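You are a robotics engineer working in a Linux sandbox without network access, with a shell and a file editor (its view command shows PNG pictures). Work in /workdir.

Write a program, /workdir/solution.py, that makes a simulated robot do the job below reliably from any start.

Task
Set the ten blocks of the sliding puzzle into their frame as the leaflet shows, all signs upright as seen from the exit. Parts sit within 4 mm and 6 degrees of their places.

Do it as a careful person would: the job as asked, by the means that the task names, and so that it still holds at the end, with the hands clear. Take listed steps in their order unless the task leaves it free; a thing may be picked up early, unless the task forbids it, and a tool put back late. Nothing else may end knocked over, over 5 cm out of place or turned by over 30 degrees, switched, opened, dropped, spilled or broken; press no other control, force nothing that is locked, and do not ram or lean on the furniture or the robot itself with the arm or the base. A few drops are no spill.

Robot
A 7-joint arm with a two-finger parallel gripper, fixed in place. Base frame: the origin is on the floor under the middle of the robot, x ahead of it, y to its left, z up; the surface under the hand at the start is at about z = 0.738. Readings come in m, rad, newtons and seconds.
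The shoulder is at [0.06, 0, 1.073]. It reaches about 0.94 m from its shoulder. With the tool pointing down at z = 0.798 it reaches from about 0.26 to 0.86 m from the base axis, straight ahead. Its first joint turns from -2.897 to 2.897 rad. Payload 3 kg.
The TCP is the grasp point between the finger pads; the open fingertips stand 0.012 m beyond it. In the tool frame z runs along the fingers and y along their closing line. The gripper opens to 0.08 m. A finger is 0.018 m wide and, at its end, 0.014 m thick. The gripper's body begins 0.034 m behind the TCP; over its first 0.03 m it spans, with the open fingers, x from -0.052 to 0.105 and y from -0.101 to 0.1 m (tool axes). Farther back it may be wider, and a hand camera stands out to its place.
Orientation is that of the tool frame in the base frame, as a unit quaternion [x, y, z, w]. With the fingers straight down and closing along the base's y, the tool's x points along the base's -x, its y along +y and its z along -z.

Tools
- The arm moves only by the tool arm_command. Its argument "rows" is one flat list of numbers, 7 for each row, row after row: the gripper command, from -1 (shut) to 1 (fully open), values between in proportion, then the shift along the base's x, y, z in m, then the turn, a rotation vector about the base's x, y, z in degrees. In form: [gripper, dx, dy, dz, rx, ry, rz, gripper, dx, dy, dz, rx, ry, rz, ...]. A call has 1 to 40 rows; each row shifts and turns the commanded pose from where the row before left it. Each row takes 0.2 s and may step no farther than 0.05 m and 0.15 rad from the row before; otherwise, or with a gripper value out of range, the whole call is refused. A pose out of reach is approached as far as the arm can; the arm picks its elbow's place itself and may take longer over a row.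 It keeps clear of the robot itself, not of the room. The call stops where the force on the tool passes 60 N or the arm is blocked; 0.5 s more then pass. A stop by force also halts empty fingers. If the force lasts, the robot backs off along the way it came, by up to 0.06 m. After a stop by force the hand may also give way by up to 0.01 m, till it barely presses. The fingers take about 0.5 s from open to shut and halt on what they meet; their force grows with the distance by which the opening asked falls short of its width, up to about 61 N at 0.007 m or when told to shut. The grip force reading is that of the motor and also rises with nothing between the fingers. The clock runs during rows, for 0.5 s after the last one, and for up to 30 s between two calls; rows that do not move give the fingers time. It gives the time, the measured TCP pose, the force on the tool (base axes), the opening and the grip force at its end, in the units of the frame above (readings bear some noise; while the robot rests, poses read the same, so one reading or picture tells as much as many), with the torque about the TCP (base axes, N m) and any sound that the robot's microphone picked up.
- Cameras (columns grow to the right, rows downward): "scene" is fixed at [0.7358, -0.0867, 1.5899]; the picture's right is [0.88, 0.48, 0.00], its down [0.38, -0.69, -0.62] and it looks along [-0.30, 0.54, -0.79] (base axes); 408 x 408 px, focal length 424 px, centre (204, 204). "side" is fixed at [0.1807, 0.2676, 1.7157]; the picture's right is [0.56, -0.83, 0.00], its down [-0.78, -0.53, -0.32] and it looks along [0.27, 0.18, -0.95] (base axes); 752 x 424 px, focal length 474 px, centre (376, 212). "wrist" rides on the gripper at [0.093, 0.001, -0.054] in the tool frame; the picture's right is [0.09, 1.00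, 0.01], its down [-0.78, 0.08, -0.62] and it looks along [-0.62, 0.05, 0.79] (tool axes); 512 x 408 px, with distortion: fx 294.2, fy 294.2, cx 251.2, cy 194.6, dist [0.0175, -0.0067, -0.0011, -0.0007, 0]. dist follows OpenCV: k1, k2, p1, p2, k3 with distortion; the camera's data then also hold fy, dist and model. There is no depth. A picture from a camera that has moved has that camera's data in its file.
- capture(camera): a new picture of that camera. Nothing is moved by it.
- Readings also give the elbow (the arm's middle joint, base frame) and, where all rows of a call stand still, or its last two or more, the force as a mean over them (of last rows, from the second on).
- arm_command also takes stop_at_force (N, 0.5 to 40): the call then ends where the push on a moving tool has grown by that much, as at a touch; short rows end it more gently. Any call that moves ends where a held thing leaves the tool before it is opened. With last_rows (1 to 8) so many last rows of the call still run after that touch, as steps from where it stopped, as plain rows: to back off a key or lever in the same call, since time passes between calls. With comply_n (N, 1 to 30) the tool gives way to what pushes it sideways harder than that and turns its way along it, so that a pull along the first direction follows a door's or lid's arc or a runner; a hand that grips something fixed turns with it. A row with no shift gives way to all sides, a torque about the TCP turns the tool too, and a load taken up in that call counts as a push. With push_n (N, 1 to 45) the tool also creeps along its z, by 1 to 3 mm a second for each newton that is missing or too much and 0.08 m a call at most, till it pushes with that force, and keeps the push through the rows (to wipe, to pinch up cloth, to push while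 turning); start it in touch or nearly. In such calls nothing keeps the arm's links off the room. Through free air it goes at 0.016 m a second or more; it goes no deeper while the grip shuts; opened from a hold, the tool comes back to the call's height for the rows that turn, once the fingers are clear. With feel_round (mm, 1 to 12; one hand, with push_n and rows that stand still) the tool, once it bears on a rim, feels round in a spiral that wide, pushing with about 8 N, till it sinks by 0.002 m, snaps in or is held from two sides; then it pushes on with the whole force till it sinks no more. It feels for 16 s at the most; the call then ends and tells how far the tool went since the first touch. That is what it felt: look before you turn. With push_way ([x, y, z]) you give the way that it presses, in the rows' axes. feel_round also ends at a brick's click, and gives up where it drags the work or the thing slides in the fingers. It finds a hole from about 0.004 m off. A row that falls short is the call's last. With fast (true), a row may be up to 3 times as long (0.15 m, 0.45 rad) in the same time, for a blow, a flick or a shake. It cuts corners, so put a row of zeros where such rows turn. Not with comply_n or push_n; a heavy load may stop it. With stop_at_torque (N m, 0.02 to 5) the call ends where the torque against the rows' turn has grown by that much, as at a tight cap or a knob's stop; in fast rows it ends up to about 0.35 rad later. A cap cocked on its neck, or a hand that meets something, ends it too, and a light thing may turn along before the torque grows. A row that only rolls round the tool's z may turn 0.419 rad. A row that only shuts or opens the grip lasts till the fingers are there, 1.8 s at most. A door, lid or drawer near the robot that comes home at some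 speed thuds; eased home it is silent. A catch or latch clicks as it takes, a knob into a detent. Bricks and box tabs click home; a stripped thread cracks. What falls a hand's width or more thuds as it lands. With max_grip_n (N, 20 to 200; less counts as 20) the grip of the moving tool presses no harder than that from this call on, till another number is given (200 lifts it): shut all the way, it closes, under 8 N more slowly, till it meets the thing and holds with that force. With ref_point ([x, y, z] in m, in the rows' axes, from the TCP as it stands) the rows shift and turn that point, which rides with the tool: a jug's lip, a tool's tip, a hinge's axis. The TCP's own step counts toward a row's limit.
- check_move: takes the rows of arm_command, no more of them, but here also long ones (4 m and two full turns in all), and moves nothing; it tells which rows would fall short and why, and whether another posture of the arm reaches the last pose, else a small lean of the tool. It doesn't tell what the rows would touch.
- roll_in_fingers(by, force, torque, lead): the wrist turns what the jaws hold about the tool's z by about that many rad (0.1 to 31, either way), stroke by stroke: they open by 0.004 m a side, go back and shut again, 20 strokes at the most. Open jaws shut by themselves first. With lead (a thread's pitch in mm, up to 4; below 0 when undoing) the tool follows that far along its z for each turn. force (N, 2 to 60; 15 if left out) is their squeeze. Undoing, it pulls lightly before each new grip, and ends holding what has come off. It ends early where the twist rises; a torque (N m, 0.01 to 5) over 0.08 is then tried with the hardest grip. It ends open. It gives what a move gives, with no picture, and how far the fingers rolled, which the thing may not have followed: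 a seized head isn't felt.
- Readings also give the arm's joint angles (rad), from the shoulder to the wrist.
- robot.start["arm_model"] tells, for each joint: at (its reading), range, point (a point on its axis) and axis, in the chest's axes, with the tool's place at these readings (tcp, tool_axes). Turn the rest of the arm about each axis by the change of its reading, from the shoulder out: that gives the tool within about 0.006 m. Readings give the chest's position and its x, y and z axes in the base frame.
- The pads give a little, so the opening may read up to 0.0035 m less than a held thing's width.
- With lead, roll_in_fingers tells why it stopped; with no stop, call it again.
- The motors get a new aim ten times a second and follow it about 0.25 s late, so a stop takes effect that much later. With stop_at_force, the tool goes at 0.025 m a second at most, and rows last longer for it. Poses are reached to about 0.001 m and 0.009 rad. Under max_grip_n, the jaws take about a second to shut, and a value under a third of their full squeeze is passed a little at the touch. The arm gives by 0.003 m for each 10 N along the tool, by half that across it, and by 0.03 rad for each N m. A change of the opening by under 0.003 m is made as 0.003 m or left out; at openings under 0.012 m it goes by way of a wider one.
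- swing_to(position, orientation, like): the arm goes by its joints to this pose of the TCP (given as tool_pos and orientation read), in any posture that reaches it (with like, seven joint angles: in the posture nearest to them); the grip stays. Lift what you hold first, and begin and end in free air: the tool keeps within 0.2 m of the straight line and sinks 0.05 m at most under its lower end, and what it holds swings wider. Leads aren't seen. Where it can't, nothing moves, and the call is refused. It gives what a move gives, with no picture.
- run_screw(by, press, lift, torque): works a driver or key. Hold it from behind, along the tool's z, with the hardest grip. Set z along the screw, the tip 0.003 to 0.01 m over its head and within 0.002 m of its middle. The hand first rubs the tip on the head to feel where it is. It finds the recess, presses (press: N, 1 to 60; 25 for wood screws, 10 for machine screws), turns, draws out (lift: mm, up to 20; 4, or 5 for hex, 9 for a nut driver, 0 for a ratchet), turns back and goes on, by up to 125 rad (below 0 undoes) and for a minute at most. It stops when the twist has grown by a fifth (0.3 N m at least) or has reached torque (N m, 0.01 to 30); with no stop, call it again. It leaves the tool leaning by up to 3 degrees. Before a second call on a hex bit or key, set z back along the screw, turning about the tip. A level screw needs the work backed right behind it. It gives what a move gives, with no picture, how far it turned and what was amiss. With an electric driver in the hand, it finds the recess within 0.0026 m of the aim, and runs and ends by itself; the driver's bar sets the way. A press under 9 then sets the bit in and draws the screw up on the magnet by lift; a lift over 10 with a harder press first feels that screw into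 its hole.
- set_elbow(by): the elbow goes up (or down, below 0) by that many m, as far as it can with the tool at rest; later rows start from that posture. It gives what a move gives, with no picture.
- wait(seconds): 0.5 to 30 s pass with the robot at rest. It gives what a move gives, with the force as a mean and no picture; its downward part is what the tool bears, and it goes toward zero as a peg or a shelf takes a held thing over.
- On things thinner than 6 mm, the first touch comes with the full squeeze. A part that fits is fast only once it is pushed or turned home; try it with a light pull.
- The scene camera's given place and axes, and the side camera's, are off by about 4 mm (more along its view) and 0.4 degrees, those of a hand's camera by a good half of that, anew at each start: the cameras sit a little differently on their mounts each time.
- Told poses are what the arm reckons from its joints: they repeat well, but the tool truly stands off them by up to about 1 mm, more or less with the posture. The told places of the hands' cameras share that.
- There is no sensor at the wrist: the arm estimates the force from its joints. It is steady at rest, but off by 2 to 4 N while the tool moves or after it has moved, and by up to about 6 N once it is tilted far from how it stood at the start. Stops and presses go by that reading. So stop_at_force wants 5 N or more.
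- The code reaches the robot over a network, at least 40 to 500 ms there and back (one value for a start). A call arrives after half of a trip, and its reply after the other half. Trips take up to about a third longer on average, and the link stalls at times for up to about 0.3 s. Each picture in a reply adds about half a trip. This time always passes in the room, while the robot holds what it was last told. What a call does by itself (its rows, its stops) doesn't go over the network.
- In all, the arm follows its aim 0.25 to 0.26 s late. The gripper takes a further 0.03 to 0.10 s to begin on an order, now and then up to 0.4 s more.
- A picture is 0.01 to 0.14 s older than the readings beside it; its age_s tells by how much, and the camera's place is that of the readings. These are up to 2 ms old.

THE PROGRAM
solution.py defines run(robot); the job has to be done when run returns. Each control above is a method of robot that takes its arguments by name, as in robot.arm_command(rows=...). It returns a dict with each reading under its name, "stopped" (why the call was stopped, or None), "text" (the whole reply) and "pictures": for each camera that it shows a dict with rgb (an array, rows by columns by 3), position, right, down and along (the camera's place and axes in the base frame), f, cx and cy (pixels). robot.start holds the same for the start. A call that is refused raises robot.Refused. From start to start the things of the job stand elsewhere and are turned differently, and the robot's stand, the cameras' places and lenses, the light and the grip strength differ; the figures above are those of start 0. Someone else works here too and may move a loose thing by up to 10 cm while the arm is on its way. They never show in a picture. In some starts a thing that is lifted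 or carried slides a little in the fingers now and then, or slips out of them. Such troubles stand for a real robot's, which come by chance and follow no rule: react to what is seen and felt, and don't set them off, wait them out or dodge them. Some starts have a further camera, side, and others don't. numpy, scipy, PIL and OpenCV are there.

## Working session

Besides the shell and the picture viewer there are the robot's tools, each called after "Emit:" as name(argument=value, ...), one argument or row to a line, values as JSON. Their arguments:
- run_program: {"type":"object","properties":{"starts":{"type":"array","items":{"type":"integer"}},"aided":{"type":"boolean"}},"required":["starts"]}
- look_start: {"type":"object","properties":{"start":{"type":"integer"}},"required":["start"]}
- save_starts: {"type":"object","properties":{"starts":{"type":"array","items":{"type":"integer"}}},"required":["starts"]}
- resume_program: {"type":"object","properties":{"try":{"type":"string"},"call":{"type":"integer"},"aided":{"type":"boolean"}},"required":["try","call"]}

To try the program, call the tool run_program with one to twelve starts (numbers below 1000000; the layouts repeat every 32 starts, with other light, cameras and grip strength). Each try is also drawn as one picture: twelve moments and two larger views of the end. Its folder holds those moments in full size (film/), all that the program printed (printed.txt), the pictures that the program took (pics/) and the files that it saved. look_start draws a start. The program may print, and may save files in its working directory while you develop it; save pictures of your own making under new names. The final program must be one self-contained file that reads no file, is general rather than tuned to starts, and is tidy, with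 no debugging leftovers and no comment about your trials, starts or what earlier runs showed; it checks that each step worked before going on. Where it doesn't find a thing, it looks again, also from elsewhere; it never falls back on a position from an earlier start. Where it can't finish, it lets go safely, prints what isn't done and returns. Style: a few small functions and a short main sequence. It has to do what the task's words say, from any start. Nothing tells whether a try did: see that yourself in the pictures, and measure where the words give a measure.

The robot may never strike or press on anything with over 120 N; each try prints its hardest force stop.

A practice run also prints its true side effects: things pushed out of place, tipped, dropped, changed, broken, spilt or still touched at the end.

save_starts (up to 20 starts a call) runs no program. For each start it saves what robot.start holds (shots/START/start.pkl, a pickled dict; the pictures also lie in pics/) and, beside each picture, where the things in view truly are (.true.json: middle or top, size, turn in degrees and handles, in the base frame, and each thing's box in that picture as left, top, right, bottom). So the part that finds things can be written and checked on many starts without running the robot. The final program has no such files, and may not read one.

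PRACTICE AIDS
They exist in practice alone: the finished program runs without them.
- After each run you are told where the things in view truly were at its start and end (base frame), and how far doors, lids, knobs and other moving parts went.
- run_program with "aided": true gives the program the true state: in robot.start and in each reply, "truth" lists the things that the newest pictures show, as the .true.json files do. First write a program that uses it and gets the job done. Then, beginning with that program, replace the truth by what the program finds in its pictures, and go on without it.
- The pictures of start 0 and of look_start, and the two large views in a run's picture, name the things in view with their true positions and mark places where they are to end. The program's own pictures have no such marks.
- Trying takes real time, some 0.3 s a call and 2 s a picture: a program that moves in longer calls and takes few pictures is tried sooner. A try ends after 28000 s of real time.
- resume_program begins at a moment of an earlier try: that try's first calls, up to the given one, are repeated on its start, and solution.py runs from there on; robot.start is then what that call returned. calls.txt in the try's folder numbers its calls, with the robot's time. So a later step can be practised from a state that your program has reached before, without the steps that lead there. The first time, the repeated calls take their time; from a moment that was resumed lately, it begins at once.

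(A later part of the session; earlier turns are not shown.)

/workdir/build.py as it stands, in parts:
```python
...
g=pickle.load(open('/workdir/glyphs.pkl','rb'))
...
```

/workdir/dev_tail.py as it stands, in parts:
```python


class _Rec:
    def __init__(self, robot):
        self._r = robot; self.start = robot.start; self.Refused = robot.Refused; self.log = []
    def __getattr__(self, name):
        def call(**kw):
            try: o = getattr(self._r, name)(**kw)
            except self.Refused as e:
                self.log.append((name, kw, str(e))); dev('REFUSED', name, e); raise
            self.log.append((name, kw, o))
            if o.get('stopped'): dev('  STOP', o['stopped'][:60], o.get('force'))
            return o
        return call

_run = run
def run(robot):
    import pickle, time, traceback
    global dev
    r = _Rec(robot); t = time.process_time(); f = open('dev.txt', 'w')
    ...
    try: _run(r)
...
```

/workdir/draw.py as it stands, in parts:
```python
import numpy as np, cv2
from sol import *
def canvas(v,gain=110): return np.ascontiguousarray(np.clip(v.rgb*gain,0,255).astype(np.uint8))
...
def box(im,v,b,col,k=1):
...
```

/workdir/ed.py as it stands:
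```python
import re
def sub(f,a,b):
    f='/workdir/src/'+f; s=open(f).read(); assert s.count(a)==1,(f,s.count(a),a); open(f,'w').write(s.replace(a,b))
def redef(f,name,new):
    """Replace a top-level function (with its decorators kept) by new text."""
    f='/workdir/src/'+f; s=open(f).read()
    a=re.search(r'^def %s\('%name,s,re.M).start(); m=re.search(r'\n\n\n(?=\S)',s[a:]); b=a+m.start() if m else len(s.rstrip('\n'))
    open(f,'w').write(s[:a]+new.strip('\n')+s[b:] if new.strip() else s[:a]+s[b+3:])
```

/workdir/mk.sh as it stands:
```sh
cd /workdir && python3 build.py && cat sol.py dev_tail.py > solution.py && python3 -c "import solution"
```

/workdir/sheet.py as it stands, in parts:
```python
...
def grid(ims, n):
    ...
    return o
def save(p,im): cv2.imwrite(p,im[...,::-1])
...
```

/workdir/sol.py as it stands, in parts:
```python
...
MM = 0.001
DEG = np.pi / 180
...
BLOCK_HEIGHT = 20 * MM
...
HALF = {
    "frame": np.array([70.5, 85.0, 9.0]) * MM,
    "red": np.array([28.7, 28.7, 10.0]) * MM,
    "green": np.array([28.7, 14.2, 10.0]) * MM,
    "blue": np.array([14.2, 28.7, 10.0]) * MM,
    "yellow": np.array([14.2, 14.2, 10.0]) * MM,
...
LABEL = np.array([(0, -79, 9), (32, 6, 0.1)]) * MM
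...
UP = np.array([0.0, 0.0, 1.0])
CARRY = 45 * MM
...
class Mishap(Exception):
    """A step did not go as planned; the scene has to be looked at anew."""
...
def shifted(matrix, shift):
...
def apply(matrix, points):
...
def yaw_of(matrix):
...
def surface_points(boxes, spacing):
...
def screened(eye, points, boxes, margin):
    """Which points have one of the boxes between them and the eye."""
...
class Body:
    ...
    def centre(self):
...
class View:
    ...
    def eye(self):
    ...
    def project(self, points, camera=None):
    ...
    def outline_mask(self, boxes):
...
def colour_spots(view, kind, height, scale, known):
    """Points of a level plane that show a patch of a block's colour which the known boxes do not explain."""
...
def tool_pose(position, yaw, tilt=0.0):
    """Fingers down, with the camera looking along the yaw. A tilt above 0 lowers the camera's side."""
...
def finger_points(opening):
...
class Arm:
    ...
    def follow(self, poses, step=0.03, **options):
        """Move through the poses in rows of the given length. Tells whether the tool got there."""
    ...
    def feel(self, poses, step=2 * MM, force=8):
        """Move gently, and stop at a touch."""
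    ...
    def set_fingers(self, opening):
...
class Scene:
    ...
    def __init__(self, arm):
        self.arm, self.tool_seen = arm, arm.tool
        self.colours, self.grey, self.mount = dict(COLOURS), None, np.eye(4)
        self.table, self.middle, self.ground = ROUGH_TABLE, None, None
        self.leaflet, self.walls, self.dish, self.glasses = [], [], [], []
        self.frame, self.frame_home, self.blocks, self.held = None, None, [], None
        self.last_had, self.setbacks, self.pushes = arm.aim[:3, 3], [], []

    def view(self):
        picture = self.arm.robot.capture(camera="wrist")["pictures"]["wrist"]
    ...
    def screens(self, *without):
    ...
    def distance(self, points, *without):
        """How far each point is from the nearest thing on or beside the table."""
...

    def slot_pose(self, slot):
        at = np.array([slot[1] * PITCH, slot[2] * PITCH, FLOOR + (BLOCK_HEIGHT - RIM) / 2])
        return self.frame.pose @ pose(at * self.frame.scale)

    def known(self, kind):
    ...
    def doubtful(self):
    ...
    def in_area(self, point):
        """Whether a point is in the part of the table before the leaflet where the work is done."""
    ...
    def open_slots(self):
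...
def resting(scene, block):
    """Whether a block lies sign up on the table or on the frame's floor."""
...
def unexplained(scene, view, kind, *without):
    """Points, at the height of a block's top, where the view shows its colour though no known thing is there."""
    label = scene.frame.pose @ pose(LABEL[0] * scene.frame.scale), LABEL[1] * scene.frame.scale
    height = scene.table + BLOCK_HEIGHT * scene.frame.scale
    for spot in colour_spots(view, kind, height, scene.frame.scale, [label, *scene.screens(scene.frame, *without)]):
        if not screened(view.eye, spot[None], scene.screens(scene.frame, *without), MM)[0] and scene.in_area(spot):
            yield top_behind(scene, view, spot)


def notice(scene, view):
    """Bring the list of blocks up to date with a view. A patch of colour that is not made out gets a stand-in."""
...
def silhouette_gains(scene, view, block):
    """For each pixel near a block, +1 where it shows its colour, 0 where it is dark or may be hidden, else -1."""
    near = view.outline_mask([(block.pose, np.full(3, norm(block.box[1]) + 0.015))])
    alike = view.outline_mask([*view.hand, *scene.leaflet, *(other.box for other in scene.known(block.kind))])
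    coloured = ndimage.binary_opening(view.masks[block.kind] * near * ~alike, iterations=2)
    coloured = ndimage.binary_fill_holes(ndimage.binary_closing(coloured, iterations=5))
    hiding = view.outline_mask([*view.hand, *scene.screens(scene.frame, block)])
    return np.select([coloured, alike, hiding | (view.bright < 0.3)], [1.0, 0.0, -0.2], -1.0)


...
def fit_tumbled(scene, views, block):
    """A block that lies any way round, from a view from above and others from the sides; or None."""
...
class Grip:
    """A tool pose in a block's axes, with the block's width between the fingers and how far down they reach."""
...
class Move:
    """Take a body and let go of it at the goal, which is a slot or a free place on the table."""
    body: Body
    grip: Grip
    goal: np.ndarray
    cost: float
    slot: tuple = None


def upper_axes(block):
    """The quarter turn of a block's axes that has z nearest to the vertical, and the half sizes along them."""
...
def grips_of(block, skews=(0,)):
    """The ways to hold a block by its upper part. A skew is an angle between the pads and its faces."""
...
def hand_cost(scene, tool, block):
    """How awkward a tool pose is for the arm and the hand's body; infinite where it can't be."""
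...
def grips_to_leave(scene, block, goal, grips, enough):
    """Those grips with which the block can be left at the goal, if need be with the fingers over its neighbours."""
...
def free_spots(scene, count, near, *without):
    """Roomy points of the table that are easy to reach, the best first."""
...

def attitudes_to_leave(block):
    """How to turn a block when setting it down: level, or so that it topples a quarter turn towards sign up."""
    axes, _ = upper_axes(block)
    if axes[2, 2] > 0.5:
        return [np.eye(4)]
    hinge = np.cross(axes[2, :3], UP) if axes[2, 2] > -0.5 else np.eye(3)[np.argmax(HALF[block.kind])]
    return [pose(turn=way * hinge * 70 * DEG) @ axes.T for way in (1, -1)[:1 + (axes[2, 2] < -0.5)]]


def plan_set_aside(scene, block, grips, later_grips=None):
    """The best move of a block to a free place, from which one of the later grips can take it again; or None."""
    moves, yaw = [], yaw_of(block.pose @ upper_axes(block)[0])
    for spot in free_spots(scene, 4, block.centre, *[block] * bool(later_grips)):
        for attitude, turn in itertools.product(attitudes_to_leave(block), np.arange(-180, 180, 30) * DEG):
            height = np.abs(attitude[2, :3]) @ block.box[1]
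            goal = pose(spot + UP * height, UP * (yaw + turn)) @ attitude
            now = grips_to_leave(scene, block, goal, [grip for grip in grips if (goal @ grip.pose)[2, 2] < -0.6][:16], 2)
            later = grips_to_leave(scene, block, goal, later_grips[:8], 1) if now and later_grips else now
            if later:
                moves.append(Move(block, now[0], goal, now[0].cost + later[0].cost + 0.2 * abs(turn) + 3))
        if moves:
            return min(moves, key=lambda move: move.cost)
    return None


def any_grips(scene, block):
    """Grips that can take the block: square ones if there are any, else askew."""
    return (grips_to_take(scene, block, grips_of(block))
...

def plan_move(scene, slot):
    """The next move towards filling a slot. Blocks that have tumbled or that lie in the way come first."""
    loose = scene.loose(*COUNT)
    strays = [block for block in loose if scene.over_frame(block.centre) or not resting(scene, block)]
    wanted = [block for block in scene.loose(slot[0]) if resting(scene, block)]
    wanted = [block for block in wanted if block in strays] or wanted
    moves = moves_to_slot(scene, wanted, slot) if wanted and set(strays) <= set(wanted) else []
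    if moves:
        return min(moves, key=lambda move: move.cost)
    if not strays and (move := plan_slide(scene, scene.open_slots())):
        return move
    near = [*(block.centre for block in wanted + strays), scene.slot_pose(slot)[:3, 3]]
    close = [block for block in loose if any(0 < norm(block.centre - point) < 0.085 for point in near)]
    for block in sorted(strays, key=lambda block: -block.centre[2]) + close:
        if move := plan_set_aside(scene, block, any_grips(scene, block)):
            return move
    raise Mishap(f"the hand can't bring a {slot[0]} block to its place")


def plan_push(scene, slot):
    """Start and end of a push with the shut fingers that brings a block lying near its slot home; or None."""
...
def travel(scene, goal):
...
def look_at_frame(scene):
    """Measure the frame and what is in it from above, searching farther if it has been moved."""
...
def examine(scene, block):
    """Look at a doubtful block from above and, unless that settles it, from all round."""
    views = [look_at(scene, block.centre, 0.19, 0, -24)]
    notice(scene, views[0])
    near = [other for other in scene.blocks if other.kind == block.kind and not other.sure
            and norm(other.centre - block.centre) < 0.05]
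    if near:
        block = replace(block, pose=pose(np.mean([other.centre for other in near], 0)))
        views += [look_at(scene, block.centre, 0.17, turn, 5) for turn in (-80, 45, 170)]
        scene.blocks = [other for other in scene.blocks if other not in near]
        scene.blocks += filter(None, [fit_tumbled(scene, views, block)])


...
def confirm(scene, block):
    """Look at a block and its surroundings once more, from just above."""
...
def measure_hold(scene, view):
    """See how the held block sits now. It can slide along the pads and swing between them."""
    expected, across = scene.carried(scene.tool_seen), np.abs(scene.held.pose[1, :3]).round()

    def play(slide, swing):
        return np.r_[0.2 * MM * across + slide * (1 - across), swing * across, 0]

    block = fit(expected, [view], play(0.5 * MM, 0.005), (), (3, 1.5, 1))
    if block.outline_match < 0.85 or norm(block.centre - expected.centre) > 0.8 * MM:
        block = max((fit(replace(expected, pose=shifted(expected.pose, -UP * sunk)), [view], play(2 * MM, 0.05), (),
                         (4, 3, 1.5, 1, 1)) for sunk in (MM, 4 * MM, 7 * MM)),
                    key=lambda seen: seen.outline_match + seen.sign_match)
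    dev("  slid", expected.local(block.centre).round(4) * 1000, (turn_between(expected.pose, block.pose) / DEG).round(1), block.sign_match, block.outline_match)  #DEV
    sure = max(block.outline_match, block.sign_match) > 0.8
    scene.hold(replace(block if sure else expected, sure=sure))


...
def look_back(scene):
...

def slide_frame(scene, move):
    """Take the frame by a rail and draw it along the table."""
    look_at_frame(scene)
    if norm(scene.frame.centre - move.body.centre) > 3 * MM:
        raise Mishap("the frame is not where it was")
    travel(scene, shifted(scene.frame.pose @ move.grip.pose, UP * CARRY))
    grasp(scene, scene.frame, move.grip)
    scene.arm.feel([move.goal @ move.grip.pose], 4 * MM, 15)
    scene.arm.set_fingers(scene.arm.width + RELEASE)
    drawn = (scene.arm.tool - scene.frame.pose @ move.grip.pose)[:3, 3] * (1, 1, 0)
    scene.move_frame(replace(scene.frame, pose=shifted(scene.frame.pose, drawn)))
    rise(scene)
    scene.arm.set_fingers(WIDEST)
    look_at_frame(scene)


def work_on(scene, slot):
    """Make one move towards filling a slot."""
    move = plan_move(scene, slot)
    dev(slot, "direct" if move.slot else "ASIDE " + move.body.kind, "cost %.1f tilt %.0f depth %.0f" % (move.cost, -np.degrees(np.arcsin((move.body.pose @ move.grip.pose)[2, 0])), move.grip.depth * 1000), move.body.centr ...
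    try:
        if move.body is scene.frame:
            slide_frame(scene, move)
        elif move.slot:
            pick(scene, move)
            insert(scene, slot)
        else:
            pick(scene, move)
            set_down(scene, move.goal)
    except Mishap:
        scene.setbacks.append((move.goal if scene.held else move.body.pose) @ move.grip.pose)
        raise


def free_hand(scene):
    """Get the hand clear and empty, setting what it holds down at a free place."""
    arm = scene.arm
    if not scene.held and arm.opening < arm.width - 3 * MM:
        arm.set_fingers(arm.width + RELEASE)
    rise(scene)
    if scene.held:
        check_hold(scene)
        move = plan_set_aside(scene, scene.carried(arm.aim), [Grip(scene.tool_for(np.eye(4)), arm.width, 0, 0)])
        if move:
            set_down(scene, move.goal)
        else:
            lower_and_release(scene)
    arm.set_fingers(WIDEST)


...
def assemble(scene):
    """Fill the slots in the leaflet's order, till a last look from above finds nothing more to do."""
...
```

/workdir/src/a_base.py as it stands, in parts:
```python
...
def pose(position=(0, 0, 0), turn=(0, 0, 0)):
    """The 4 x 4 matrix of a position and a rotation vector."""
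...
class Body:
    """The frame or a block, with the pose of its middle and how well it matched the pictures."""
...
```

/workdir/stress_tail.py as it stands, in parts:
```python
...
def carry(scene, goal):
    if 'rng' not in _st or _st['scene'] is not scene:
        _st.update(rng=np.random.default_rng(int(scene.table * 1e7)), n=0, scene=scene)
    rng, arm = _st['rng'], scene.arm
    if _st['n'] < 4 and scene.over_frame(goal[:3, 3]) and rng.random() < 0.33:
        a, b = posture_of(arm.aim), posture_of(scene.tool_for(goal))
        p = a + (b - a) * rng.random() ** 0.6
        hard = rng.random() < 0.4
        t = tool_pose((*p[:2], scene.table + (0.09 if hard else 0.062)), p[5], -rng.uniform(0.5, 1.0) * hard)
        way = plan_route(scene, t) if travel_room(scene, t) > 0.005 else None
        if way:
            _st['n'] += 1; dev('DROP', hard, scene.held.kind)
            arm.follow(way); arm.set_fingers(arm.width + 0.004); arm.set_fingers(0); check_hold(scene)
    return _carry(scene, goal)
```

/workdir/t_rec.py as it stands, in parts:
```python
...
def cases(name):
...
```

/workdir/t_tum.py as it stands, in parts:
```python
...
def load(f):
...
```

```bash
cd /workdir && cat > t_tumv.py <<'EOF'
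from t_tum import *
import draw,cv2
from sheet import grid,save
ims=[]
for want in sys.argv[1:]:
  for name,s,k,c,W,T,A in load(glob.glob('runs/*_start%s/cases.pkl'%want.split('.')[0])[0]):
    if name!=want: continue
    sol.notice(s,W[0]); sol.notice(s,W[1]); print([(b.kind,(b.centre-T['centre']).round(3)) for b in s.doubtful()]); s.blocks=[b for b in s.blocks if b.sure]
    B=sol.Body(k,sol.pose(c),s.frame.scale); b=sol.fit_tumbled(s,W[1:],B); print(b and (b.centre-T['centre'],b.outline_match))
    for v in W[1:]:
        im=draw.canvas(v,120).copy(); g=sol.silhouette_gains(s,v,B)
        im=cv2.resize(im,None,fx=2,fy=2); cs,_=cv2.findContours(cv2.resize(np.uint8(g>0),None,fx=2,fy=2),1,1); cv2.drawContours(im,cs,-1,(255,0,255),1)
        if b: draw.box(im,v,b.box,(0,255,0),2)
        x,y=(v.project(np.array(T['centre']))*2).astype(int); ims.append(np.pad(im,((130,130),(130,130),(0,0)))[y:y+260,x:x+260])
save('v/a.png',grid(ims,4))
EOF
python3 t_tumv.py 71.0 72.6; grep " all " v/tum.txt | awk '{print $3,$7,$11,$13}' | tr '\n' ';' | cut -c1-1500
```

```text
[('yellow', array([ 0.003,  0.002, -0.004]))]
(array([ 0.00201241,  0.0015638 , -0.00526162]), np.float64(0.7589285714285714))
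[('yellow', array([0.02 , 0.107, 0.007])), ('yellow', array([-0.001,  0.   , -0.003])), ('yellow', array([0.026, 0.128, 0.007])), ('yellow', array([0.042, 0.113, 0.007]))]
None
t22 e1.2 0.98 1.00;t90 e1.0 0.91 1.00;t90 e1.0 0.91 1.00;t0 e0.7 0.98 1.00;t90 e1.1 0.00 0.91;t90 e0.6 0.00 1.00;t0 e1.2 0.98 0.99;t90 e0.5 0.00 1.00;t0 e0.5 0.97 0.97;t0 e0.6 0.96 1.00;t20 e0.5 0.97 0.89;t0 e0.8 0.97 1.00;t13 e0.8 0.98 1.00;t0 e0.9 0.98 0.92;t0 e0.8 0.98 0.88;t12 e1.3 0.96 1.00;t180 e0.8 0.00 0.96;t22 e1.1 0.97 1.00;t22 e1.1 0.96 1.00;t155 e5.8 0.00 0.76;t22 e0.6 0.98 0.77;t23 e0.8 0.98 0.63;t90 e1.0 0.92 1.00;t24 e0.4 0.98 0.97;t90 14s  ;t180 e0.6 0.00 0.96;t90 e1.1 0.86 0.95;t0 e0.7 0.98 0.89;t0 e0.3 0.97 1.00;t0 e1.2 0.96 0.93;t0 e1.0 0.96 0.92;t90 e0.7 0.00 0.99;t22 e1.0 0.94 0.94;t180 e0.7 0.00 0.99;t180 e0.8 0.00 0.94;t180 e1.0 0.00 0.99;t0 e0.6 0.97 0.99;t0 e1.0 0.98 0.98;t158 e1.3 0.00 1.00;t90 e1.5 0.91 0.88;t0 e0.7 0.98 0.91;t180 e1.8 0.00 0.99;t0 e0.9 0.97 0.98;t180 e0.9 0.00 0.98;t90 e1.2 0.95 0.96;t90 e1.1 0.74 0.91;t22 e0.8 0.99 0.98;t90 e1.5 0.97 1.00;
```

View /workdir/v/a.png

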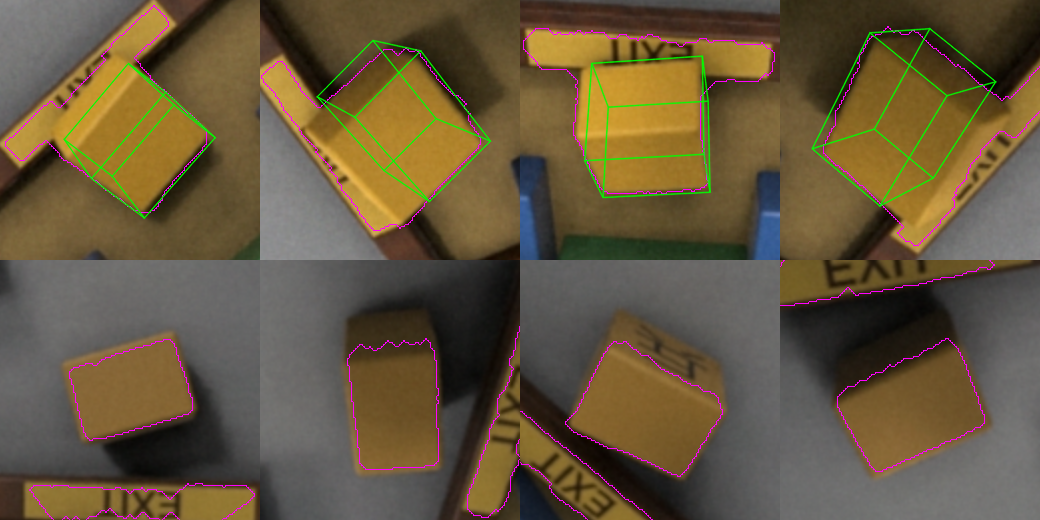

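```bash
cd /workdir && python3 - <<'EOF'
from ed import *
sub('e_scene.py','''    label = scene.frame.pose @ pose(LABEL[0] * scene.frame.scale), LABEL[1] * scene.frame.scale
    height = scene.table + BLOCK_HEIGHT * scene.frame.scale
    for spot in colour_spots(view, kind, height, scene.frame.scale, [label, *scene.screens(scene.frame, *without)]):
        if not screened(view.eye, spot[None], scene.screens(scene.frame, *without), MM)[0] and scene.in_area(spot):
''','''    height, known = scene.table + BLOCK_HEIGHT * scene.frame.scale, scene.screens(scene.frame, *without)
    for spot in colour_spots(view, kind, height, scene.frame.scale, [scene.label(), *known]):
        if not screened(view.eye, spot[None], known, MM)[0] and scene.in_area(spot):
''')
sub('e_scene.py','''    def slot_pose(self, slot):''','''    def label(self):
        """The yellow label at the frame's exit, as a box."""
        return self.frame.pose @ pose(LABEL[0] * self.frame.scale), LABEL[1] * self.frame.scale

    def slot_pose(self, slot):''')
sub('e_scene.py','''    alike = view.outline_mask([*view.hand, *scene.leaflet, *(other.box for other in scene.known(block.kind))])
''','''    alike = [other.box for other in scene.known(block.kind)] + [scene.label()] * (block.kind == "yellow")
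    alike = view.outline_mask([*view.hand, *scene.leaflet, *alike])
''')
redef('f_plan.py','attitudes_to_leave','''
def toppling_attitudes(block):
    """How to turn a tumbled block when setting it down, so that it topples a quarter turn towards sign up."""
    axes, _ = upper_axes(block)
    if axes[2, 2] > 0.5:
        return []
    hinge = np.cross(axes[2, :3], UP) if axes[2, 2] > -0.5 else np.eye(3)[np.argmax(HALF[block.kind])]
    return [pose(turn=way * hinge * 70 * DEG) @ axes.T for way in (1, -1)[:1 + (axes[2, 2] < -0.5)]]
''')
redef('f_plan.py','plan_set_aside','''
def plan_set_aside(scene, block, grips, later_grips=None):
    """The best move of a block to a free place, from which one of the later grips can take it again; or None."""
    axes, moves = upper_axes(block)[0], []
    spots = free_spots(scene, 4, block.centre, *[block] * bool(later_grips))
    for attitudes, spot in itertools.product((toppling_attitudes(block), [axes.T]), spots):
        for attitude, turn in itertools.product(attitudes, np.arange(-180, 180, 30) * DEG):
            height = np.abs(attitude[2, :3]) @ block.box[1]
            goal = pose(spot + UP * height, UP * (yaw_of(block.pose @ axes) + turn)) @ attitude
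            downward = [grip for grip in grips if (goal @ grip.pose)[2, 2] < -0.6]
            now = grips_to_leave(scene, block, goal, downward[:16], 2)
            later = grips_to_leave(scene, block, goal, later_grips[:8], 1) if now and later_grips else now
            if later:
                moves.append(Move(block, now[0], goal, now[0].cost + later[0].cost + 0.2 * abs(turn) + 3))
        if moves:
            return min(moves, key=lambda move: move.cost)
    return None
''')
sub('g_act.py','''for turn in (-80, 45, 170)]
''','''for turn in np.add((-80, 45, 170), next(scene.sways))]
''')
sub('e_scene.py','''        self.last_had, self.setbacks, self.pushes = arm.aim[:3, 3], [], []
''','''        self.last_had, self.setbacks, self.pushes = arm.aim[:3, 3], [], []
        self.sways = itertools.cycle((0, 20, -20))
''')
sub('h_main.py','''    free_hand(scene)
    look_at_frame(scene)
    assemble(scene)
''','''    """Go on after a setback, with an empty hand and a new look at the frame and at what has tumbled."""
    free_hand(scene)
    for block in scene.blocks:
        block.sure &= resting(scene, block)
    look_at_frame(scene)
    assemble(scene)
''')
sub('h_main.py','key=lambda seen: seen.outline_match + seen.sign_match','key=lambda seen: seen.match')
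EOF
sh mk.sh; export OMP_NUM_THREADS=1 OPENBLAS_NUM_THREADS=1; python3 t_tum.py 71.0 72.6
python3 - <<'EOF'
import pickle,sol,numpy as np
from sol import *
s=pickle.load(open('v/scene_016_start34_174.pkl','rb'))
b=[b for b in s.blocks if not resting(s,b)][0]
G=any_grips(s,b); ax=upper_axes(b)[0]
for a in toppling_attitudes(b):
    print(len([g for g in G if (a@g.pose)[2,2]<-0.6]), sorted({(round(g.width*1e3),round((a@g.pose)[2,2],2)) for g in G})[:3], min((a@g.pose)[2,2] for g in G), min((a@g.pose)[2,2] for g in grips_of(b)))
m=plan_move(s,s.open_slots()[0]); print(m.goal.round(2),m.cost)
b.pose=m.goal
m=plan_move(s,s.open_slots()[0]); print(m.goal.round(2),m.cost)
EOF
```

```text
0 [(30, np.float64(-0.34)), (30, np.float64(-0.33)), (30, np.float64(-0.31))] -0.5877852522924732 -0.9271838545667875
6 [(30, np.float64(-0.34)), (30, np.float64(-0.33)), (30, np.float64(-0.31))] -0.7880107536067218 -0.9271838545667875
[[ 0.7   0.71 -0.    0.67]
 [ 0.71 -0.7   0.    0.  ]
 [ 0.   -0.   -1.    0.74]
 [ 0.    0.    0.    1.  ]] 3.515365413728664
[[ 0.09 -0.96 -0.25  0.73]
 [-0.33 -0.26  0.91  0.06]
 [-0.94 -0.   -0.34  0.75]
 [ 0.    0.    0.    1.  ]] 16.369447834439153multiprocessing.pool.RemoteTraceback: 
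"""
Traceback (most recent call last):
  File "/workdir/t_tum.py", line 24, in one
    try: sol.examine(s,sol.Body(k,sol.pose(c),s.frame.scale))
         ~~~~~~~~~~~^^^^^^^^^^^^^^^^^^^^^^^^^^^^^^^^^^^^^^^^^
  File "/workdir/sol.py", line 1649, in examine
    views += [look_at(scene, block.centre, 0.17, turn, 5) for turn in np.add((-80, 45, 170), next(scene.sways))]
                                                                                                  ^^^^^^^^^^^
AttributeError: 'Scene' object has no attribute 'sways'
"""

The above exception was the direct cause of the following exception:

Traceback (most recent call last):
  File "/workdir/t_tum.py", line 35, in <module>
    R=sum(Pool(2).map(one,sorted(glob.glob('runs/*/cases.pkl')),1),[])
          ~~~~~~~~~~~^^^^^^^^^^^^^^^^^^^^^^^^^^^^^^^^^^^^^^^^^^^^^
AttributeError: 'Scene' object has no attribute 'sways'
```

```bash
cd /workdir && sed -i 's/^        W=\[\]$/        W=[]; s.sways=sol.itertools.cycle([0])/' t_tum.py && export OMP_NUM_THREADS=1 OPENBLAS_NUM_THREADS=1; python3 t_tum.py 71.0 72.6; sed -i 's/rng.random() \*\* 0.6/rng.random() ** 0.35/; s/0.09 if hard else 0.062/0.08 if hard else 0.062/' stress_tail.py; sh mk.sh && cat stress_tail.py >> solution.py
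```

```text
71.0 yellow t155 h25 all NONE  8s
72.6 yellow t90 h14 all ok e0.9 tilt 90 sign 0.92 out 1.00  12s
1 of 2 {'wide': 0, 'top': 0, 'all': 2}
```

Emit:
run_program(
  starts=[78,79,80,81,82,83,84,85],
  aided=true,
)

```text
start 78: the program ran to its end; ended at 702 s after 380 calls; force stops 0; side effects: none; picture: runs/018_start78/film.png
truly, at the start (base frame, m): puzzle frame middle [0.552, 0.544, 0.753], turned -126.0 degrees; big red block middle [0.663, 0.411, 0.754], turned 32.0 degrees; wide green block middle [0.269, 0.633, 0.754], turned -73.0 degrees; long blue block middle [0.715, 0.522, 0.754], turned 82.0 degrees; long blue block middle [0.399, 0.556, 0.754], turned 112.0 degrees; long blue block middle [0.497, 0.344, 0.754], turned -177.0 degrees; long blue block middle [0.506, 0.441, 0.754], turned -40.0 degrees; small yellow block middle [0.567, 0.388, 0.754], turned -59.0 degrees; small yellow block middle [0.33, 0.465, 0.754], turned 103.0 degrees; small yellow block middle [0.544, 0.266, 0.754], turned -143.0 degrees; small yellow block middle [0.326, 0.717, 0.754], turned -3.0 degrees
truly, at the end (base frame, m): puzzle frame middle [0.553, 0.543, 0.753], turned -126.0 degrees; big red block middle [0.586, 0.52, 0.764], turned -126.0 degrees; wide green block middle [0.554, 0.544, 0.764], turned -126.0 degrees; long blue block middle [0.519, 0.518, 0.764], turned -126.0 degrees; long blue block middle [0.609, 0.552, 0.764], turned -126.0 degrees; long blue block middle [0.561, 0.486, 0.764], turned -126.0 degrees; long blue block middle [0.567, 0.583, 0.764], turned -126.0 degrees; small yellow block middle [0.534, 0.607, 0.764], turned -126.0 degrees; small yellow block middle [0.523, 0.548, 0.764], turned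 -126.0 degrees; small yellow block middle [0.539, 0.569, 0.764], turned -126.0 degrees; small yellow block middle [0.485, 0.542, 0.764], turned -127.0 degrees; leaflet middle [0.689, 0.727, 0.877], turned -40.0 degrees; small tea glass middle [0.759, 0.448, 0.772], turned 17.0 degrees; small tea glass middle [0.862, 0.429, 0.772], turned -25.0 degrees; drip dish middle [0.75, 0.23, 0.755], turned -49.0 degrees
Setback: the blue block slipped out of the fingers.
Setback: the blue block slipped out of the fingers.
Setback: the frame is not where it was.
Setback: the blue block slipped out of the fingers.
All ten blocks are in their places.

start 79: the program ran to its end; ended at 639 s after 367 calls; force stops 0; side effects: none; picture: runs/018_start79/film.png
truly, at the start (base frame, m): puzzle frame middle [0.455, 0.496, 0.754], turned -38.0 degrees; big red block middle [0.58, 0.332, 0.755], turned -176.0 degrees; wide green block middle [0.336, 0.246, 0.755], turned 157.0 degrees; long blue block middle [0.642, 0.434, 0.755], turned -27.0 degrees; long blue block middle [0.295, 0.38, 0.755], turned -18.0 degrees; long blue block middle [0.304, 0.645, 0.755], turned 81.0 degrees; long blue block middle [0.331, 0.56, 0.755], turned -119.0 degrees; small yellow block middle [0.247, 0.471, 0.755], turned -93.0 degrees; small yellow block middle [0.501, 0.297, 0.755], turned 165.0 degrees; small yellow block middle [0.427, 0.227, 0.755], turned 22.0 degrees; small yellow block middle [0.599, 0.541, 0.755], turned -3.0 degrees; drip dish middle [0.657, 0.16, 0.756], turned -52.0 degrees
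truly, at the end (base frame, m): puzzle frame middle [0.456, 0.495, 0.754], turned -38.0 degrees; big red block middle [0.482, 0.529, 0.765], turned -39.0 degrees; wide green block middle [0.456, 0.495, 0.765], turned -39.0 degrees; long blue block middle [0.481, 0.459, 0.765], turned -39.0 degrees; long blue block middle [0.516, 0.502, 0.765], turned -38.0 degrees; long blue block middle [0.415, 0.511, 0.765], turned -38.0 degrees; long blue block middle [0.449, 0.555, 0.765], turned -38.0 degrees; small yellow block middle [0.287, 0.547, 0.755], turned -92.0 degrees; small yellow block middle [0.36, 0.382, 0.755], turned 19.0 degrees; small yellow block middle [0.428, 0.463, 0.765], turned -34.0 degrees; small yellow block middle [0.599, 0.541, 0.755], turned -3.0 degrees; leaflet middle [0.741, 0.596, 0.874], turned -50.0 degrees; small tea glass middle [0.743, 0.321, 0.774], turned -77.0 degrees; small tea glass middle [0.808, 0.298, 0.774], turned -49.0 degrees; drip dish middle [0.657, 0.16, 0.756], turned -52.0 degrees
Setback: the green block slipped out of the fingers.
Setback: the blue block slipped out of the fingers.
Setback: the yellow block slipped out of the fingers.
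Setback: the yellow block slipped out of the fingers.
Setback: the yellow block slipped out of the fingers.
Setback: the hand can't bring a yellow block to its place.
Setback: the hand can't bring a yellow block to its place.
Setback: the hand can't bring a yellow block to its place.
Setback: the hand can't bring a yellow block to its place.
Setback: the hand can't bring a yellow block to its place.
Setback: the hand can't bring a yellow block to its place.
Setback: the hand can't bring a yellow block to its place.
Setback: the hand can't bring a yellow block to its place.
Setback: the hand can't bring a yellow block to its place.
Setback: the hand can't bring a yellow block to its place.
Setback: the hand can't bring a yellow block to its place.
Setback: the hand can't bring a yellow block to its place.
Setback: the hand can't bring a yellow block to its place.
Setback: the hand can't bring a yellow block to its place.
Setback: the hand can't bring a yellow block to its place.
Setback: the hand can't bring a yellow block to its place.
Not done: yellow block at (-0.5, -1), yellow block at (0.5, -1), yellow block at (-1.5, -2), yellow block at (1.5, -2).

start 80: the program ran to its end; ended at 945 s after 490 calls; force stops 0; side effects: none; picture: runs/018_start80/film.png
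truly, at the start (base frame, m): puzzle frame middle [0.693, 0.498, 0.753], turned -42.0 degrees; big red block middle [0.319, 0.575, 0.754], turned -76.0 degrees; wide green block middle [0.538, 0.253, 0.754], turned -179.0 degrees; long blue block middle [0.577, 0.542, 0.754], turned 168.0 degrees; long blue block middle [0.403, 0.615, 0.754], turned 87.0 degrees; long blue block middle [0.363, 0.431, 0.754], turned -1.0 degrees; long blue block middle [0.459, 0.537, 0.754], turned 124.0 degrees; small yellow block middle [0.388, 0.569, 0.754], turned -90.0 degrees; small yellow block middle [0.407, 0.777, 0.754], turned -125.0 degrees; small yellow block middle [0.538, 0.401, 0.754], turned -6.0 degrees; small yellow block middle [0.582, 0.613, 0.754], turned 143.0 degrees
truly, at the end (base frame, m): puzzle frame middle [0.655, 0.501, 0.753], turned -42.0 degrees; big red block middle [0.684, 0.534, 0.764], turned -42.0 degrees; wide green block middle [0.655, 0.502, 0.764], turned -42.0 degrees; long blue block middle [0.678, 0.462, 0.764], turned -42.0 degrees; long blue block middle [0.717, 0.504, 0.764], turned -42.0 degrees; long blue block middle [0.614, 0.521, 0.764], turned -42.0 degrees; long blue block middle [0.652, 0.563, 0.764], turned -42.0 degrees; small yellow block middle [0.647, 0.471, 0.764], turned -41.0 degrees; small yellow block middle [0.649, 0.43, 0.764], turned -43.0 degrees; small yellow block middle [0.626, 0.49, 0.764], turned -42.0 degrees; small yellow block middle [0.585, 0.489, 0.764], turned -42.0 degrees; small tea glass middle [0.788, 0.423, 0.774], turned -30.0 degrees; leaflet middle [0.72, 0.759, 0.876], turned -39.0 degrees; small tea glass middle [0.87, 0.401, 0.774], turned -18.0 degrees; drip dish middle [0.777, 0.248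, 0.754], turned -85.0 degrees; small tea glass middle [0.928, 0.343, 0.774], turned -5.0 degrees
Setback: the green block slipped out of the fingers.
Setback: the frame is not where it was.
Setback: the green block is not where it was.
Setback: the yellow block slipped out of the fingers.
Setback: the yellow block slipped out of the fingers.
Setback: the yellow block slipped out of the fingers.
All ten blocks are in their places.

start 81: the program ran to its end; ended at 572 s after 353 calls; force stops 0; side effects: none; picture: runs/018_start81/film.png
truly, at the start (base frame, m): puzzle frame middle [0.475, 0.5, 0.757], turned 56.0 degrees; big red block middle [0.294, 0.567, 0.758], turned -63.0 degrees; wide green block middle [0.587, 0.367, 0.758], turned 111.0 degrees; long blue block middle [0.378, 0.407, 0.758], turned -144.0 degrees; long blue block middle [0.336, 0.277, 0.758], turned -18.0 degrees; long blue block middle [0.231, 0.389, 0.758], turned -151.0 degrees; long blue block middle [0.648, 0.42, 0.758], turned -142.0 degrees; small yellow block middle [0.345, 0.723, 0.758], turned 85.0 degrees; small yellow block middle [0.367, 0.674, 0.758], turned -17.0 degrees; small yellow block middle [0.485, 0.267, 0.758], turned -98.0 degrees; small yellow block middle [0.681, 0.535, 0.758], turned 14.0 degrees
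truly, at the end (base frame, m): puzzle frame middle [0.472, 0.501, 0.757], turned 56.0 degrees; big red block middle [0.437, 0.524, 0.768], turned 56.0 degrees; wide green block middle [0.471, 0.501, 0.768], turned 56.0 degrees; long blue block middle [0.413, 0.49, 0.768], turned 56.0 degrees; long blue block middle [0.506, 0.528, 0.768], turned 56.0 degrees; long blue block middle [0.461, 0.56, 0.768], turned 56.0 degrees; long blue block middle [0.459, 0.459, 0.768], turned 56.0 degrees; small yellow block middle [0.493, 0.435, 0.768], turned 56.0 degrees; small yellow block middle [0.486, 0.474, 0.768], turned 55.0 degrees; small yellow block middle [0.502, 0.496, 0.768], turned 55.0 degrees; small yellow block middle [0.542, 0.505, 0.768], turned 56.0 degrees; drip dish middle [0.725, 0.277, 0.758], turned 9.0 degrees; small tea glass middle [0.804, 0.453, 0.776], turned -39.0 degrees; small tea glass middle [0.843, 0.388, 0.776], turned -47.0 degrees; leaflet middle [0.671, 0.769, 0.876], turned -42.0 degrees; small tea glass middle [0.896, 0.314, 0.776], turned -19.0 degrees
Setback: the blue block slipped out of the fingers.
Setback: the blue block slipped out of the fingers.
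All ten blocks are in their places.

start 82: the program ran to its end; ended at 552 s after 361 calls; force stops 0; side effects: none; picture: runs/018_start82/film.png
truly, at the start (base frame, m): puzzle frame middle [0.481, 0.514, 0.753], turned -43.0 degrees; big red block middle [0.484, 0.68, 0.754], turned 97.0 degrees; wide green block middle [0.712, 0.407, 0.754], turned 13.0 degrees; long blue block middle [0.383, 0.714, 0.754], turned -28.0 degrees; long blue block middle [0.578, 0.245, 0.754], turned -150.0 degrees; long blue block middle [0.428, 0.343, 0.754], turned -50.0 degrees; long blue block middle [0.423, 0.245, 0.754], turned 44.0 degrees; small yellow block middle [0.309, 0.686, 0.754], turned -91.0 degrees; small yellow block middle [0.618, 0.605, 0.754], turned -162.0 degrees; small yellow block middle [0.354, 0.523, 0.754], turned -73.0 degrees; small yellow block middle [0.362, 0.588, 0.754], turned 133.0 degrees; room door lever middle [-0.195, 0.456, 1.025], turned to -0.0 degrees (shut 0.0, open 40.0)
truly, at the end (base frame, m): puzzle frame middle [0.482, 0.513, 0.753], turned -43.0 degrees; big red block middle [0.51, 0.543, 0.763], turned -43.0 degrees; wide green block middle [0.482, 0.515, 0.763], turned -43.0 degrees; long blue block middle [0.502, 0.477, 0.763], turned -43.0 degrees; long blue block middle [0.443, 0.533, 0.763], turned -43.0 degrees; long blue block middle [0.48, 0.571, 0.763], turned -43.0 degrees; long blue block middle [0.54, 0.515, 0.763], turned -43.0 degrees; small yellow block middle [0.416, 0.503, 0.763], turned -43.0 degrees; small yellow block middle [0.475, 0.447, 0.763], turned -43.0 degrees; small yellow block middle [0.474, 0.486, 0.763], turned -42.0 degrees; small yellow block middle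 [0.453, 0.503, 0.763], turned -42.0 degrees; leaflet middle [0.768, 0.683, 0.868], turned -44.0 degrees; small tea glass middle [0.824, 0.413, 0.773], turned -29.0 degrees; small tea glass middle [0.871, 0.364, 0.773], turned -45.0 degrees
truly, parts that move: room door lever turns from 0 (shut) to 40 (open) degrees: -0 at the start, -0 to -0 on the way, -0 at the end
Setback: the green block slipped out of the fingers.
Setback: the green block slipped out of the fingers.
Setback: the blue block slipped out of the fingers.
Setback: the blue block slipped out of the fingers.
Setback: the blue block slipped out of the fingers.
All ten blocks are in their places.

start 83: the program ran to its end; ended at 690 s after 387 calls; force stops 0; side effects: none; picture: runs/018_start83/film.png
truly, at the start (base frame, m): puzzle frame middle [0.108, 0.669, 0.757], turned -74.0 degrees; big red block middle [-0.143, 0.778, 0.758], turned 157.0 degrees; wide green block middle [0.136, 0.525, 0.758], turned -175.0 degrees; long blue block middle [0.233, 0.561, 0.758], turned -35.0 degrees; long blue block middle [0.027, 0.524, 0.758], turned -58.0 degrees; long blue block middle [-0.092, 0.666, 0.758], turned 176.0 degrees; long blue block middle [0.336, 0.579, 0.758], turned -19.0 degrees; small yellow block middle [0.232, 0.434, 0.758], turned -41.0 degrees; small yellow block middle [-0.02, 0.794, 0.758], turned 23.0 degrees; small yellow block middle [-0.142, 0.6, 0.758], turned 42.0 degrees; small yellow block middle [0.099, 0.437, 0.758], turned 32.0 degrees; drip dish middle [0.47, 0.551, 0.758], turned -50.0 degrees
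truly, at the end (base frame, m): puzzle frame middle [0.119, 0.674, 0.757], turned -73.0 degrees; big red block middle [0.165, 0.689, 0.769], turned -73.0 degrees; wide green block middle [0.12, 0.674, 0.769], turned -73.0 degrees; long blue block middle [0.178, 0.644, 0.769], turned -73.0 degrees; long blue block middle [0.092, 0.715, 0.769], turned -73.0 degrees; long blue block middle [0.151, 0.733, 0.769], turned -73.0 degrees; long blue block middle [0.12, 0.624, 0.769], turned -73.0 degrees; small yellow block middle [0.095, 0.65, 0.769], turned -71.0 degrees; small yellow block middle [0.075, 0.611, 0.769], turned -73.0 degrees; small yellow block middle [0.086, 0.679, 0.769], turned -71.0 degrees; small yellow block middle [0.047, 0.701, 0.769], turned -73.0 degrees; leaflet middle [0.16, 0.933, 0.876], turned -6.0 degrees; small tea glass middle [0.413, 0.793, 0.773], turned 13.0 degrees; small tea glass middle [0.471, 0.719, 0.773], turned 34.0 degrees; drip dish middle [0.47, 0.551, 0.758], turned -50.0 degrees; small tea glass middle [0.55, 0.719, 0.773], turned 5.0 degrees
Setback: the red block slipped out of the fingers.
Setback: the blue block slipped out of the fingers.
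Setback: the blue block slipped out of the fingers.
Setback: the blue block slipped out of the fingers.
Setback: the frame is not where it was.
All ten blocks are in their places.

start 84: the program ran to its end; ended at 1106 s after 576 calls; force stops 0; side effects: none; picture: runs/018_start84/film.png
truly, at the start (base frame, m): puzzle frame middle [0.338, 0.28, 0.751], turned -40.0 degrees; big red block middle [0.551, 0.409, 0.753], turned 3.0 degrees; wide green block middle [0.714, 0.208, 0.753], turned -47.0 degrees; long blue block middle [0.636, 0.532, 0.753], turned 101.0 degrees; long blue block middle [0.743, 0.27, 0.753], turned -125.0 degrees; long blue block middle [0.576, 0.277, 0.753], turned 11.0 degrees; long blue block middle [0.632, 0.355, 0.753], turned 125.0 degrees; small yellow block middle [0.288, 0.411, 0.753], turned 83.0 degrees; small yellow block middle [0.622, 0.141, 0.753], turned 113.0 degrees; small yellow block middle [0.716, 0.436, 0.753], turned -38.0 degrees; small yellow block middle [0.585, 0.202, 0.753], turned 98.0 degrees; drip dish middle [0.791, 0.064, 0.751], turned 0.0 degrees
truly, at the end (base frame, m): puzzle frame middle [0.34, 0.279, 0.751], turned -40.0 degrees; big red block middle [0.37, 0.314, 0.763], turned -40.0 degrees; wide green block middle [0.34, 0.28, 0.763], turned -40.0 degrees; long blue block middle [0.366, 0.238, 0.763], turned -40.0 degrees; long blue block middle [0.295, 0.298, 0.763], turned -40.0 degrees; long blue block middle [0.406, 0.285, 0.763], turned -40.0 degrees; long blue block middle [0.335, 0.344, 0.763], turned -40.0 degrees; small yellow block middle [0.309, 0.266, 0.763], turned -40.0 degrees; small yellow block middle [0.333, 0.246, 0.763], turned -40.0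 degrees; small yellow block middle [0.337, 0.202, 0.763], turned -40.0 degrees; small yellow block middle [0.266, 0.261, 0.763], turned -41.0 degrees
truly, parts that move: room door lever turns from 0 (shut) to 40 (open) degrees: -0 at the start, -0 to -0 on the way, -0 at the end
Setback: the red block slipped out of the fingers.
Setback: the red block slipped out of the fingers.
Setback: the blue block slipped out of the fingers.
Setback: the blue block slipped out of the fingers.
Setback: the yellow block slipped out of the fingers.
Setback: the yellow block slipped out of the fingers.
Setback: the frame is not where it was.
Setback: the frame is not where it was.
Setback: the yellow block has shifted in the fingers.
Setback: the yellow block has shifted in the fingers.
All ten blocks are in their places.

start 85: the program ran to its end; ended at 554 s after 331 calls; force stops 0; side effects: none; picture: runs/018_start85/film.png
truly, at the start (base frame, m): puzzle frame middle [0.507, -0.005, 0.745], turned 84.0 degrees; big red block middle [0.718, 0.101, 0.746], turned -36.0 degrees; wide green block middle [0.775, 0.247, 0.746], turned 125.0 degrees; long blue block middle [0.709, -0.043, 0.746], turned 132.0 degrees; long blue block middle [0.82, 0.081, 0.746], turned 133.0 degrees; long blue block middle [0.752, -0.087, 0.746], turned 153.0 degrees; long blue block middle [0.408, -0.133, 0.746], turned -60.0 degrees; small yellow block middle [0.804, 0.183, 0.746], turned 28.0 degrees; small yellow block middle [0.756, -0.202, 0.746], turned -6.0 degrees; small yellow block middle [0.611, -0.216, 0.746], turned -7.0 degrees; small yellow block middle [0.566, -0.16, 0.746], turned -73.0 degrees; room door lever middle [0.179, 0.489, 1.016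], turned to -0.0 degrees (shut 0.0, open 40.0)
truly, at the end (base frame, m): puzzle frame middle [0.507, -0.004, 0.745], turned 84.0 degrees; big red block middle [0.46, 0.001, 0.756], turned 84.0 degrees; wide green block middle [0.506, -0.006, 0.756], turned 84.0 degrees; long blue block middle [0.455, -0.046, 0.756], turned 84.0 degrees; long blue block middle [0.527, 0.04, 0.756], turned 84.0 degrees; long blue block middle [0.516, -0.053, 0.756], turned 84.0 degrees; long blue block middle [0.466, 0.048, 0.756], turned 84.0 degrees; small yellow block middle [0.563, -0.058, 0.756], turned 84.0 degrees; small yellow block middle [0.574, 0.036, 0.756], turned 84.0 degrees; small yellow block middle [0.536, -0.024, 0.756], turned 83.0 degrees; small yellow block middle [0.54, 0.007, 0.756], turned 84.0 degrees; small tea glass middle [0.817, -0.254, 0.761], turned -42.0 degrees; leaflet middle [0.971, -0.055, 0.862], turned -93.0 degrees; drip dish middle [0.663, -0.364, 0.745], turned -83.0 degrees; small tea glass middle [0.849, -0.329, 0.761], turned -146.0 degrees
truly, parts that move: room door lever turns from 0 (shut) to 40 (open) degrees: -0 at the start, -0 to -0 on the way, -0 at the end
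Setback: the blue block slipped out of the fingers.
Setback: the blue block slipped out of the fingers.
All ten blocks are in their places.
```

```bash
cd /workdir && python3 chk.py 018
```

```text
018_start78 OK 1.6mm 1deg calls 380 cpu 107 t 702 aside 4
     [86] DROP False blue [89] blue slipped [94] examine blue [129] DROP False blue [132] blue slipped [137] examine blue [164] frame is not where it was [168] examine blue [201] examine yellow [212] DROP True blue [215] blue slipped [219] examine blue [264] PUSH ('green', 0, 0) [367] examine yellow
018_start79 FAIL 46.3mm 4deg calls 367 cpu 194 t 639 aside 3
     [72] green slipped [81] search ['green'] [120] DROP False blue [123] blue slipped [128] examine blue [208] DROP True yellow [211] yellow slipped [215] examine yellow [250] DROP True yellow [253] yellow slipped [260] search ['yellow'] [260] examine yellow [295] DROP False yellow [298] yellow slipped [303] examine yellow [306] hand can't bring a yellow to its place [310] hand can't bring a yellow to its place [314] hand can't bring a yellow to its place [318] hand can't bring a yellow to its place [322] hand can't bring a yellow to its place [326] hand can't bring a yellow to its place [330] hand can't bring a yellow to its place [334] hand can't bring a yellow to its place [338] hand can't bring a yellow to its place [342] hand can't bring a yellow to its place [346] hand can't bring a yellow to its place [350] hand can't bring a yellow to its place [354] hand can't bring a yellow to its 
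018_start80 OK 2.0mm 1deg calls 490 cpu 138 t 945 aside 8
     [100] DROP True green [103] green slipped [108] examine green [135] examine green [162] frame is not where it was [166] examine green [172] green is not where it was [265] DROP False yellow [268] yellow slipped [276] search ['yellow'] [276] examine yellow [288] PUSH ('blue', 1.5, -0.5) [311] examine yellow [346] DROP True yellow [349] yellow slipped [353] examine yellow [388] DROP True yellow [391] yellow slipped [398] search ['yellow'] [477] examine yellow
018_start81 OK 2.1mm 1deg calls 353 cpu 110 t 572 aside 2
     [96] PUSH ('red', 0, 1.5) [107] PUSH ('green', 0, 0) [153] DROP True blue [156] blue slipped [160] examine blue [195] DROP True blue [198] blue slipped [202] examine blue [265] examine blue [301] examine yellow [316] search ['yellow'] [316] examine yellow [340] examine yellow
018_start82 OK 2.3mm 1deg calls 361 cpu 90 t 552 aside 3
     [86] DROP True green [89] green slipped [93] examine green [104] DROP False green [107] green slipped [141] DROP False blue [144] blue slipped [149] examine blue [199] DROP True blue [202] blue slipped [209] search ['blue'] [209] PUSH ('green', 0, 0) [224] blue slipped [308] examine yellow
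018_start83 OK 2.3mm 2deg calls 387 cpu 96 t 690 aside 4
     [56] DROP False red [59] red slipped [67] PUSH ('red', 0, 1.5) [78] PUSH ('red', 0, 1.5) [111] DROP False blue [114] blue slipped [179] DROP True blue [182] blue slipped [189] search ['blue'] [227] DROP False blue [230] blue slipped [238] search ['blue'] [238] examine blue [265] frame is not where it was [269] examine blue [347] examine blue
018_start84 OK 1.3mm 1deg calls 576 cpu 162 t 1106 aside 7
     [55] red slipped [64] search ['red'] [73] red slipped [82] search ['red'] [135] DROP False blue [138] blue slipped [146] examine blue [158] PUSH ('green', 0, 0) [192] DROP False blue [195] blue slipped [203] examine blue [283] DROP True yellow [286] yellow slipped [290] examine yellow [317] examine yellow [352] DROP True yellow [355] yellow slipped [359] examine yellow [386] frame is not where it was [390] examine yellow [417] frame is not where it was [421] examine yellow [500] yellow has shifted in fingers [523] yellow has shifted in fingers [554] examine yellow [569] search ['yellow'] [569] examine green [572] examine yellow
018_start85 OK 2.4mm 1deg calls 331 cpu 95 t 554 aside 4
     [86] DROP True blue [89] blue slipped [93] examine blue [120] examine blue [148] examine blue [169] blue slipped [174] examine blue
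```

```bash
cd /workdir && cp sol.py sol018.py && python3 - <<'EOF'
from ed import *
sub('f_plan.py','''    """Take a body and let go of it at the goal, which is a slot or a free place on the table."""''',
'''    """Bring a body to the goal, which is a slot or a free place. A grip of no width draws it by its top."""''')
sub('f_plan.py','''def plan_move(scene, slot):''','''def plan_draw(scene, block):
    """A stroke with the shut fingers on a hemmed-in block that draws it to where there is more room; or None."""
    outline = surface_points([block.box], 5 * MM)
    outline = outline[outline[:, 2] > outline[:, 2].min() + 4 * MM]
    moves = []
    for way in yaw_of(scene.frame.pose) + np.arange(0, 360, 22.5) * DEG:
        shifts = np.arange(0, 31, 3)[:, None] * MM * pose(turn=UP * way)[:3, 0]
        shifts = list(itertools.takewhile(lambda shift: scene.distance(outline + shift, block).min() > -2 * MM, shifts))
        for turn, tilt in itertools.product((-90, 90), (0, -16, -32)) if len(shifts) > 2 else ():
            tool = tool_pose((0, 0, 0), way + turn * DEG, tilt * DEG)
            tips = apply(tool, finger_points(0))
            top = np.r_[block.centre[:2], outline[:, 2].max()] + shifts[1]
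            tool = shifted(tool, top - tips[tips[:, 2] < tips[:, 2].min() + MM].mean(0))
            room = scene.distance(block.centre + shifts[-1], block, scene.frame)
            moves.append(Move(block, Grip(np.linalg.inv(block.pose) @ tool, 0, 0, 0), shifted(block.pose, shifts[-1]),
                              hand_cost(scene, tool, block) - tilt / 16 - room / (4 * MM)))
    return min((move for move in moves if move.cost < np.inf), key=lambda move: move.cost, default=None)


def plan_move(scene, slot):''')
sub('f_plan.py','''    for block in sorted(strays, key=lambda block: -block.centre[2]) + close:
        if move := plan_set_aside(scene, block, any_grips(scene, block)):
            return move
    raise''','''    for block in sorted(strays, key=lambda block: -block.centre[2]) + close:
        if move := plan_set_aside(scene, block, any_grips(scene, block)):
            return move
    for block in strays + wanted:
        if not any_grips(scene, block) and (move := plan_draw(scene, block)):
            return move
    raise''')
sub('h_main.py','''def slide_frame(scene, move):''','''def draw_block(scene, move):
    """Press lightly on a block with the shut fingers and draw it along."""
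    arm, start = scene.arm, move.body.pose @ move.grip.pose
    travel(scene, shifted(start, UP * (CARRY - BLOCK_HEIGHT)))
    block = confirm(scene, move.body)
    arm.set_fingers(0)
    if arm.feel([shifted(start, -UP * 6 * MM)], MM, 6):
        raise Mishap(f"the fingers missed the {block.name}")
    arm.follow([shifted(arm.aim, (move.goal - move.body.pose)[:3, 3])], 3 * MM, push_n=8)
    block.pose, block.sure = move.goal, False
    look_back(scene)


def slide_frame(scene, move):''')
sub('h_main.py','''        elif move.slot:
''','''        elif not move.grip.width:
            draw_block(scene, move)
        elif move.slot:
''')
EOF
sh mk.sh; sed -n 300,308p runs/018_start79/calls.txt | cut -c1-100
```

```text
300 502.3 s arm_command
301 502.4 s check_move
302 505.8 s arm_command
303 505.9 s capture
304 507.5 s check_move
305 508.5 s arm_command
306 508.5 s capture
307 516.1 s arm_command
308 516.2 s check_move
```

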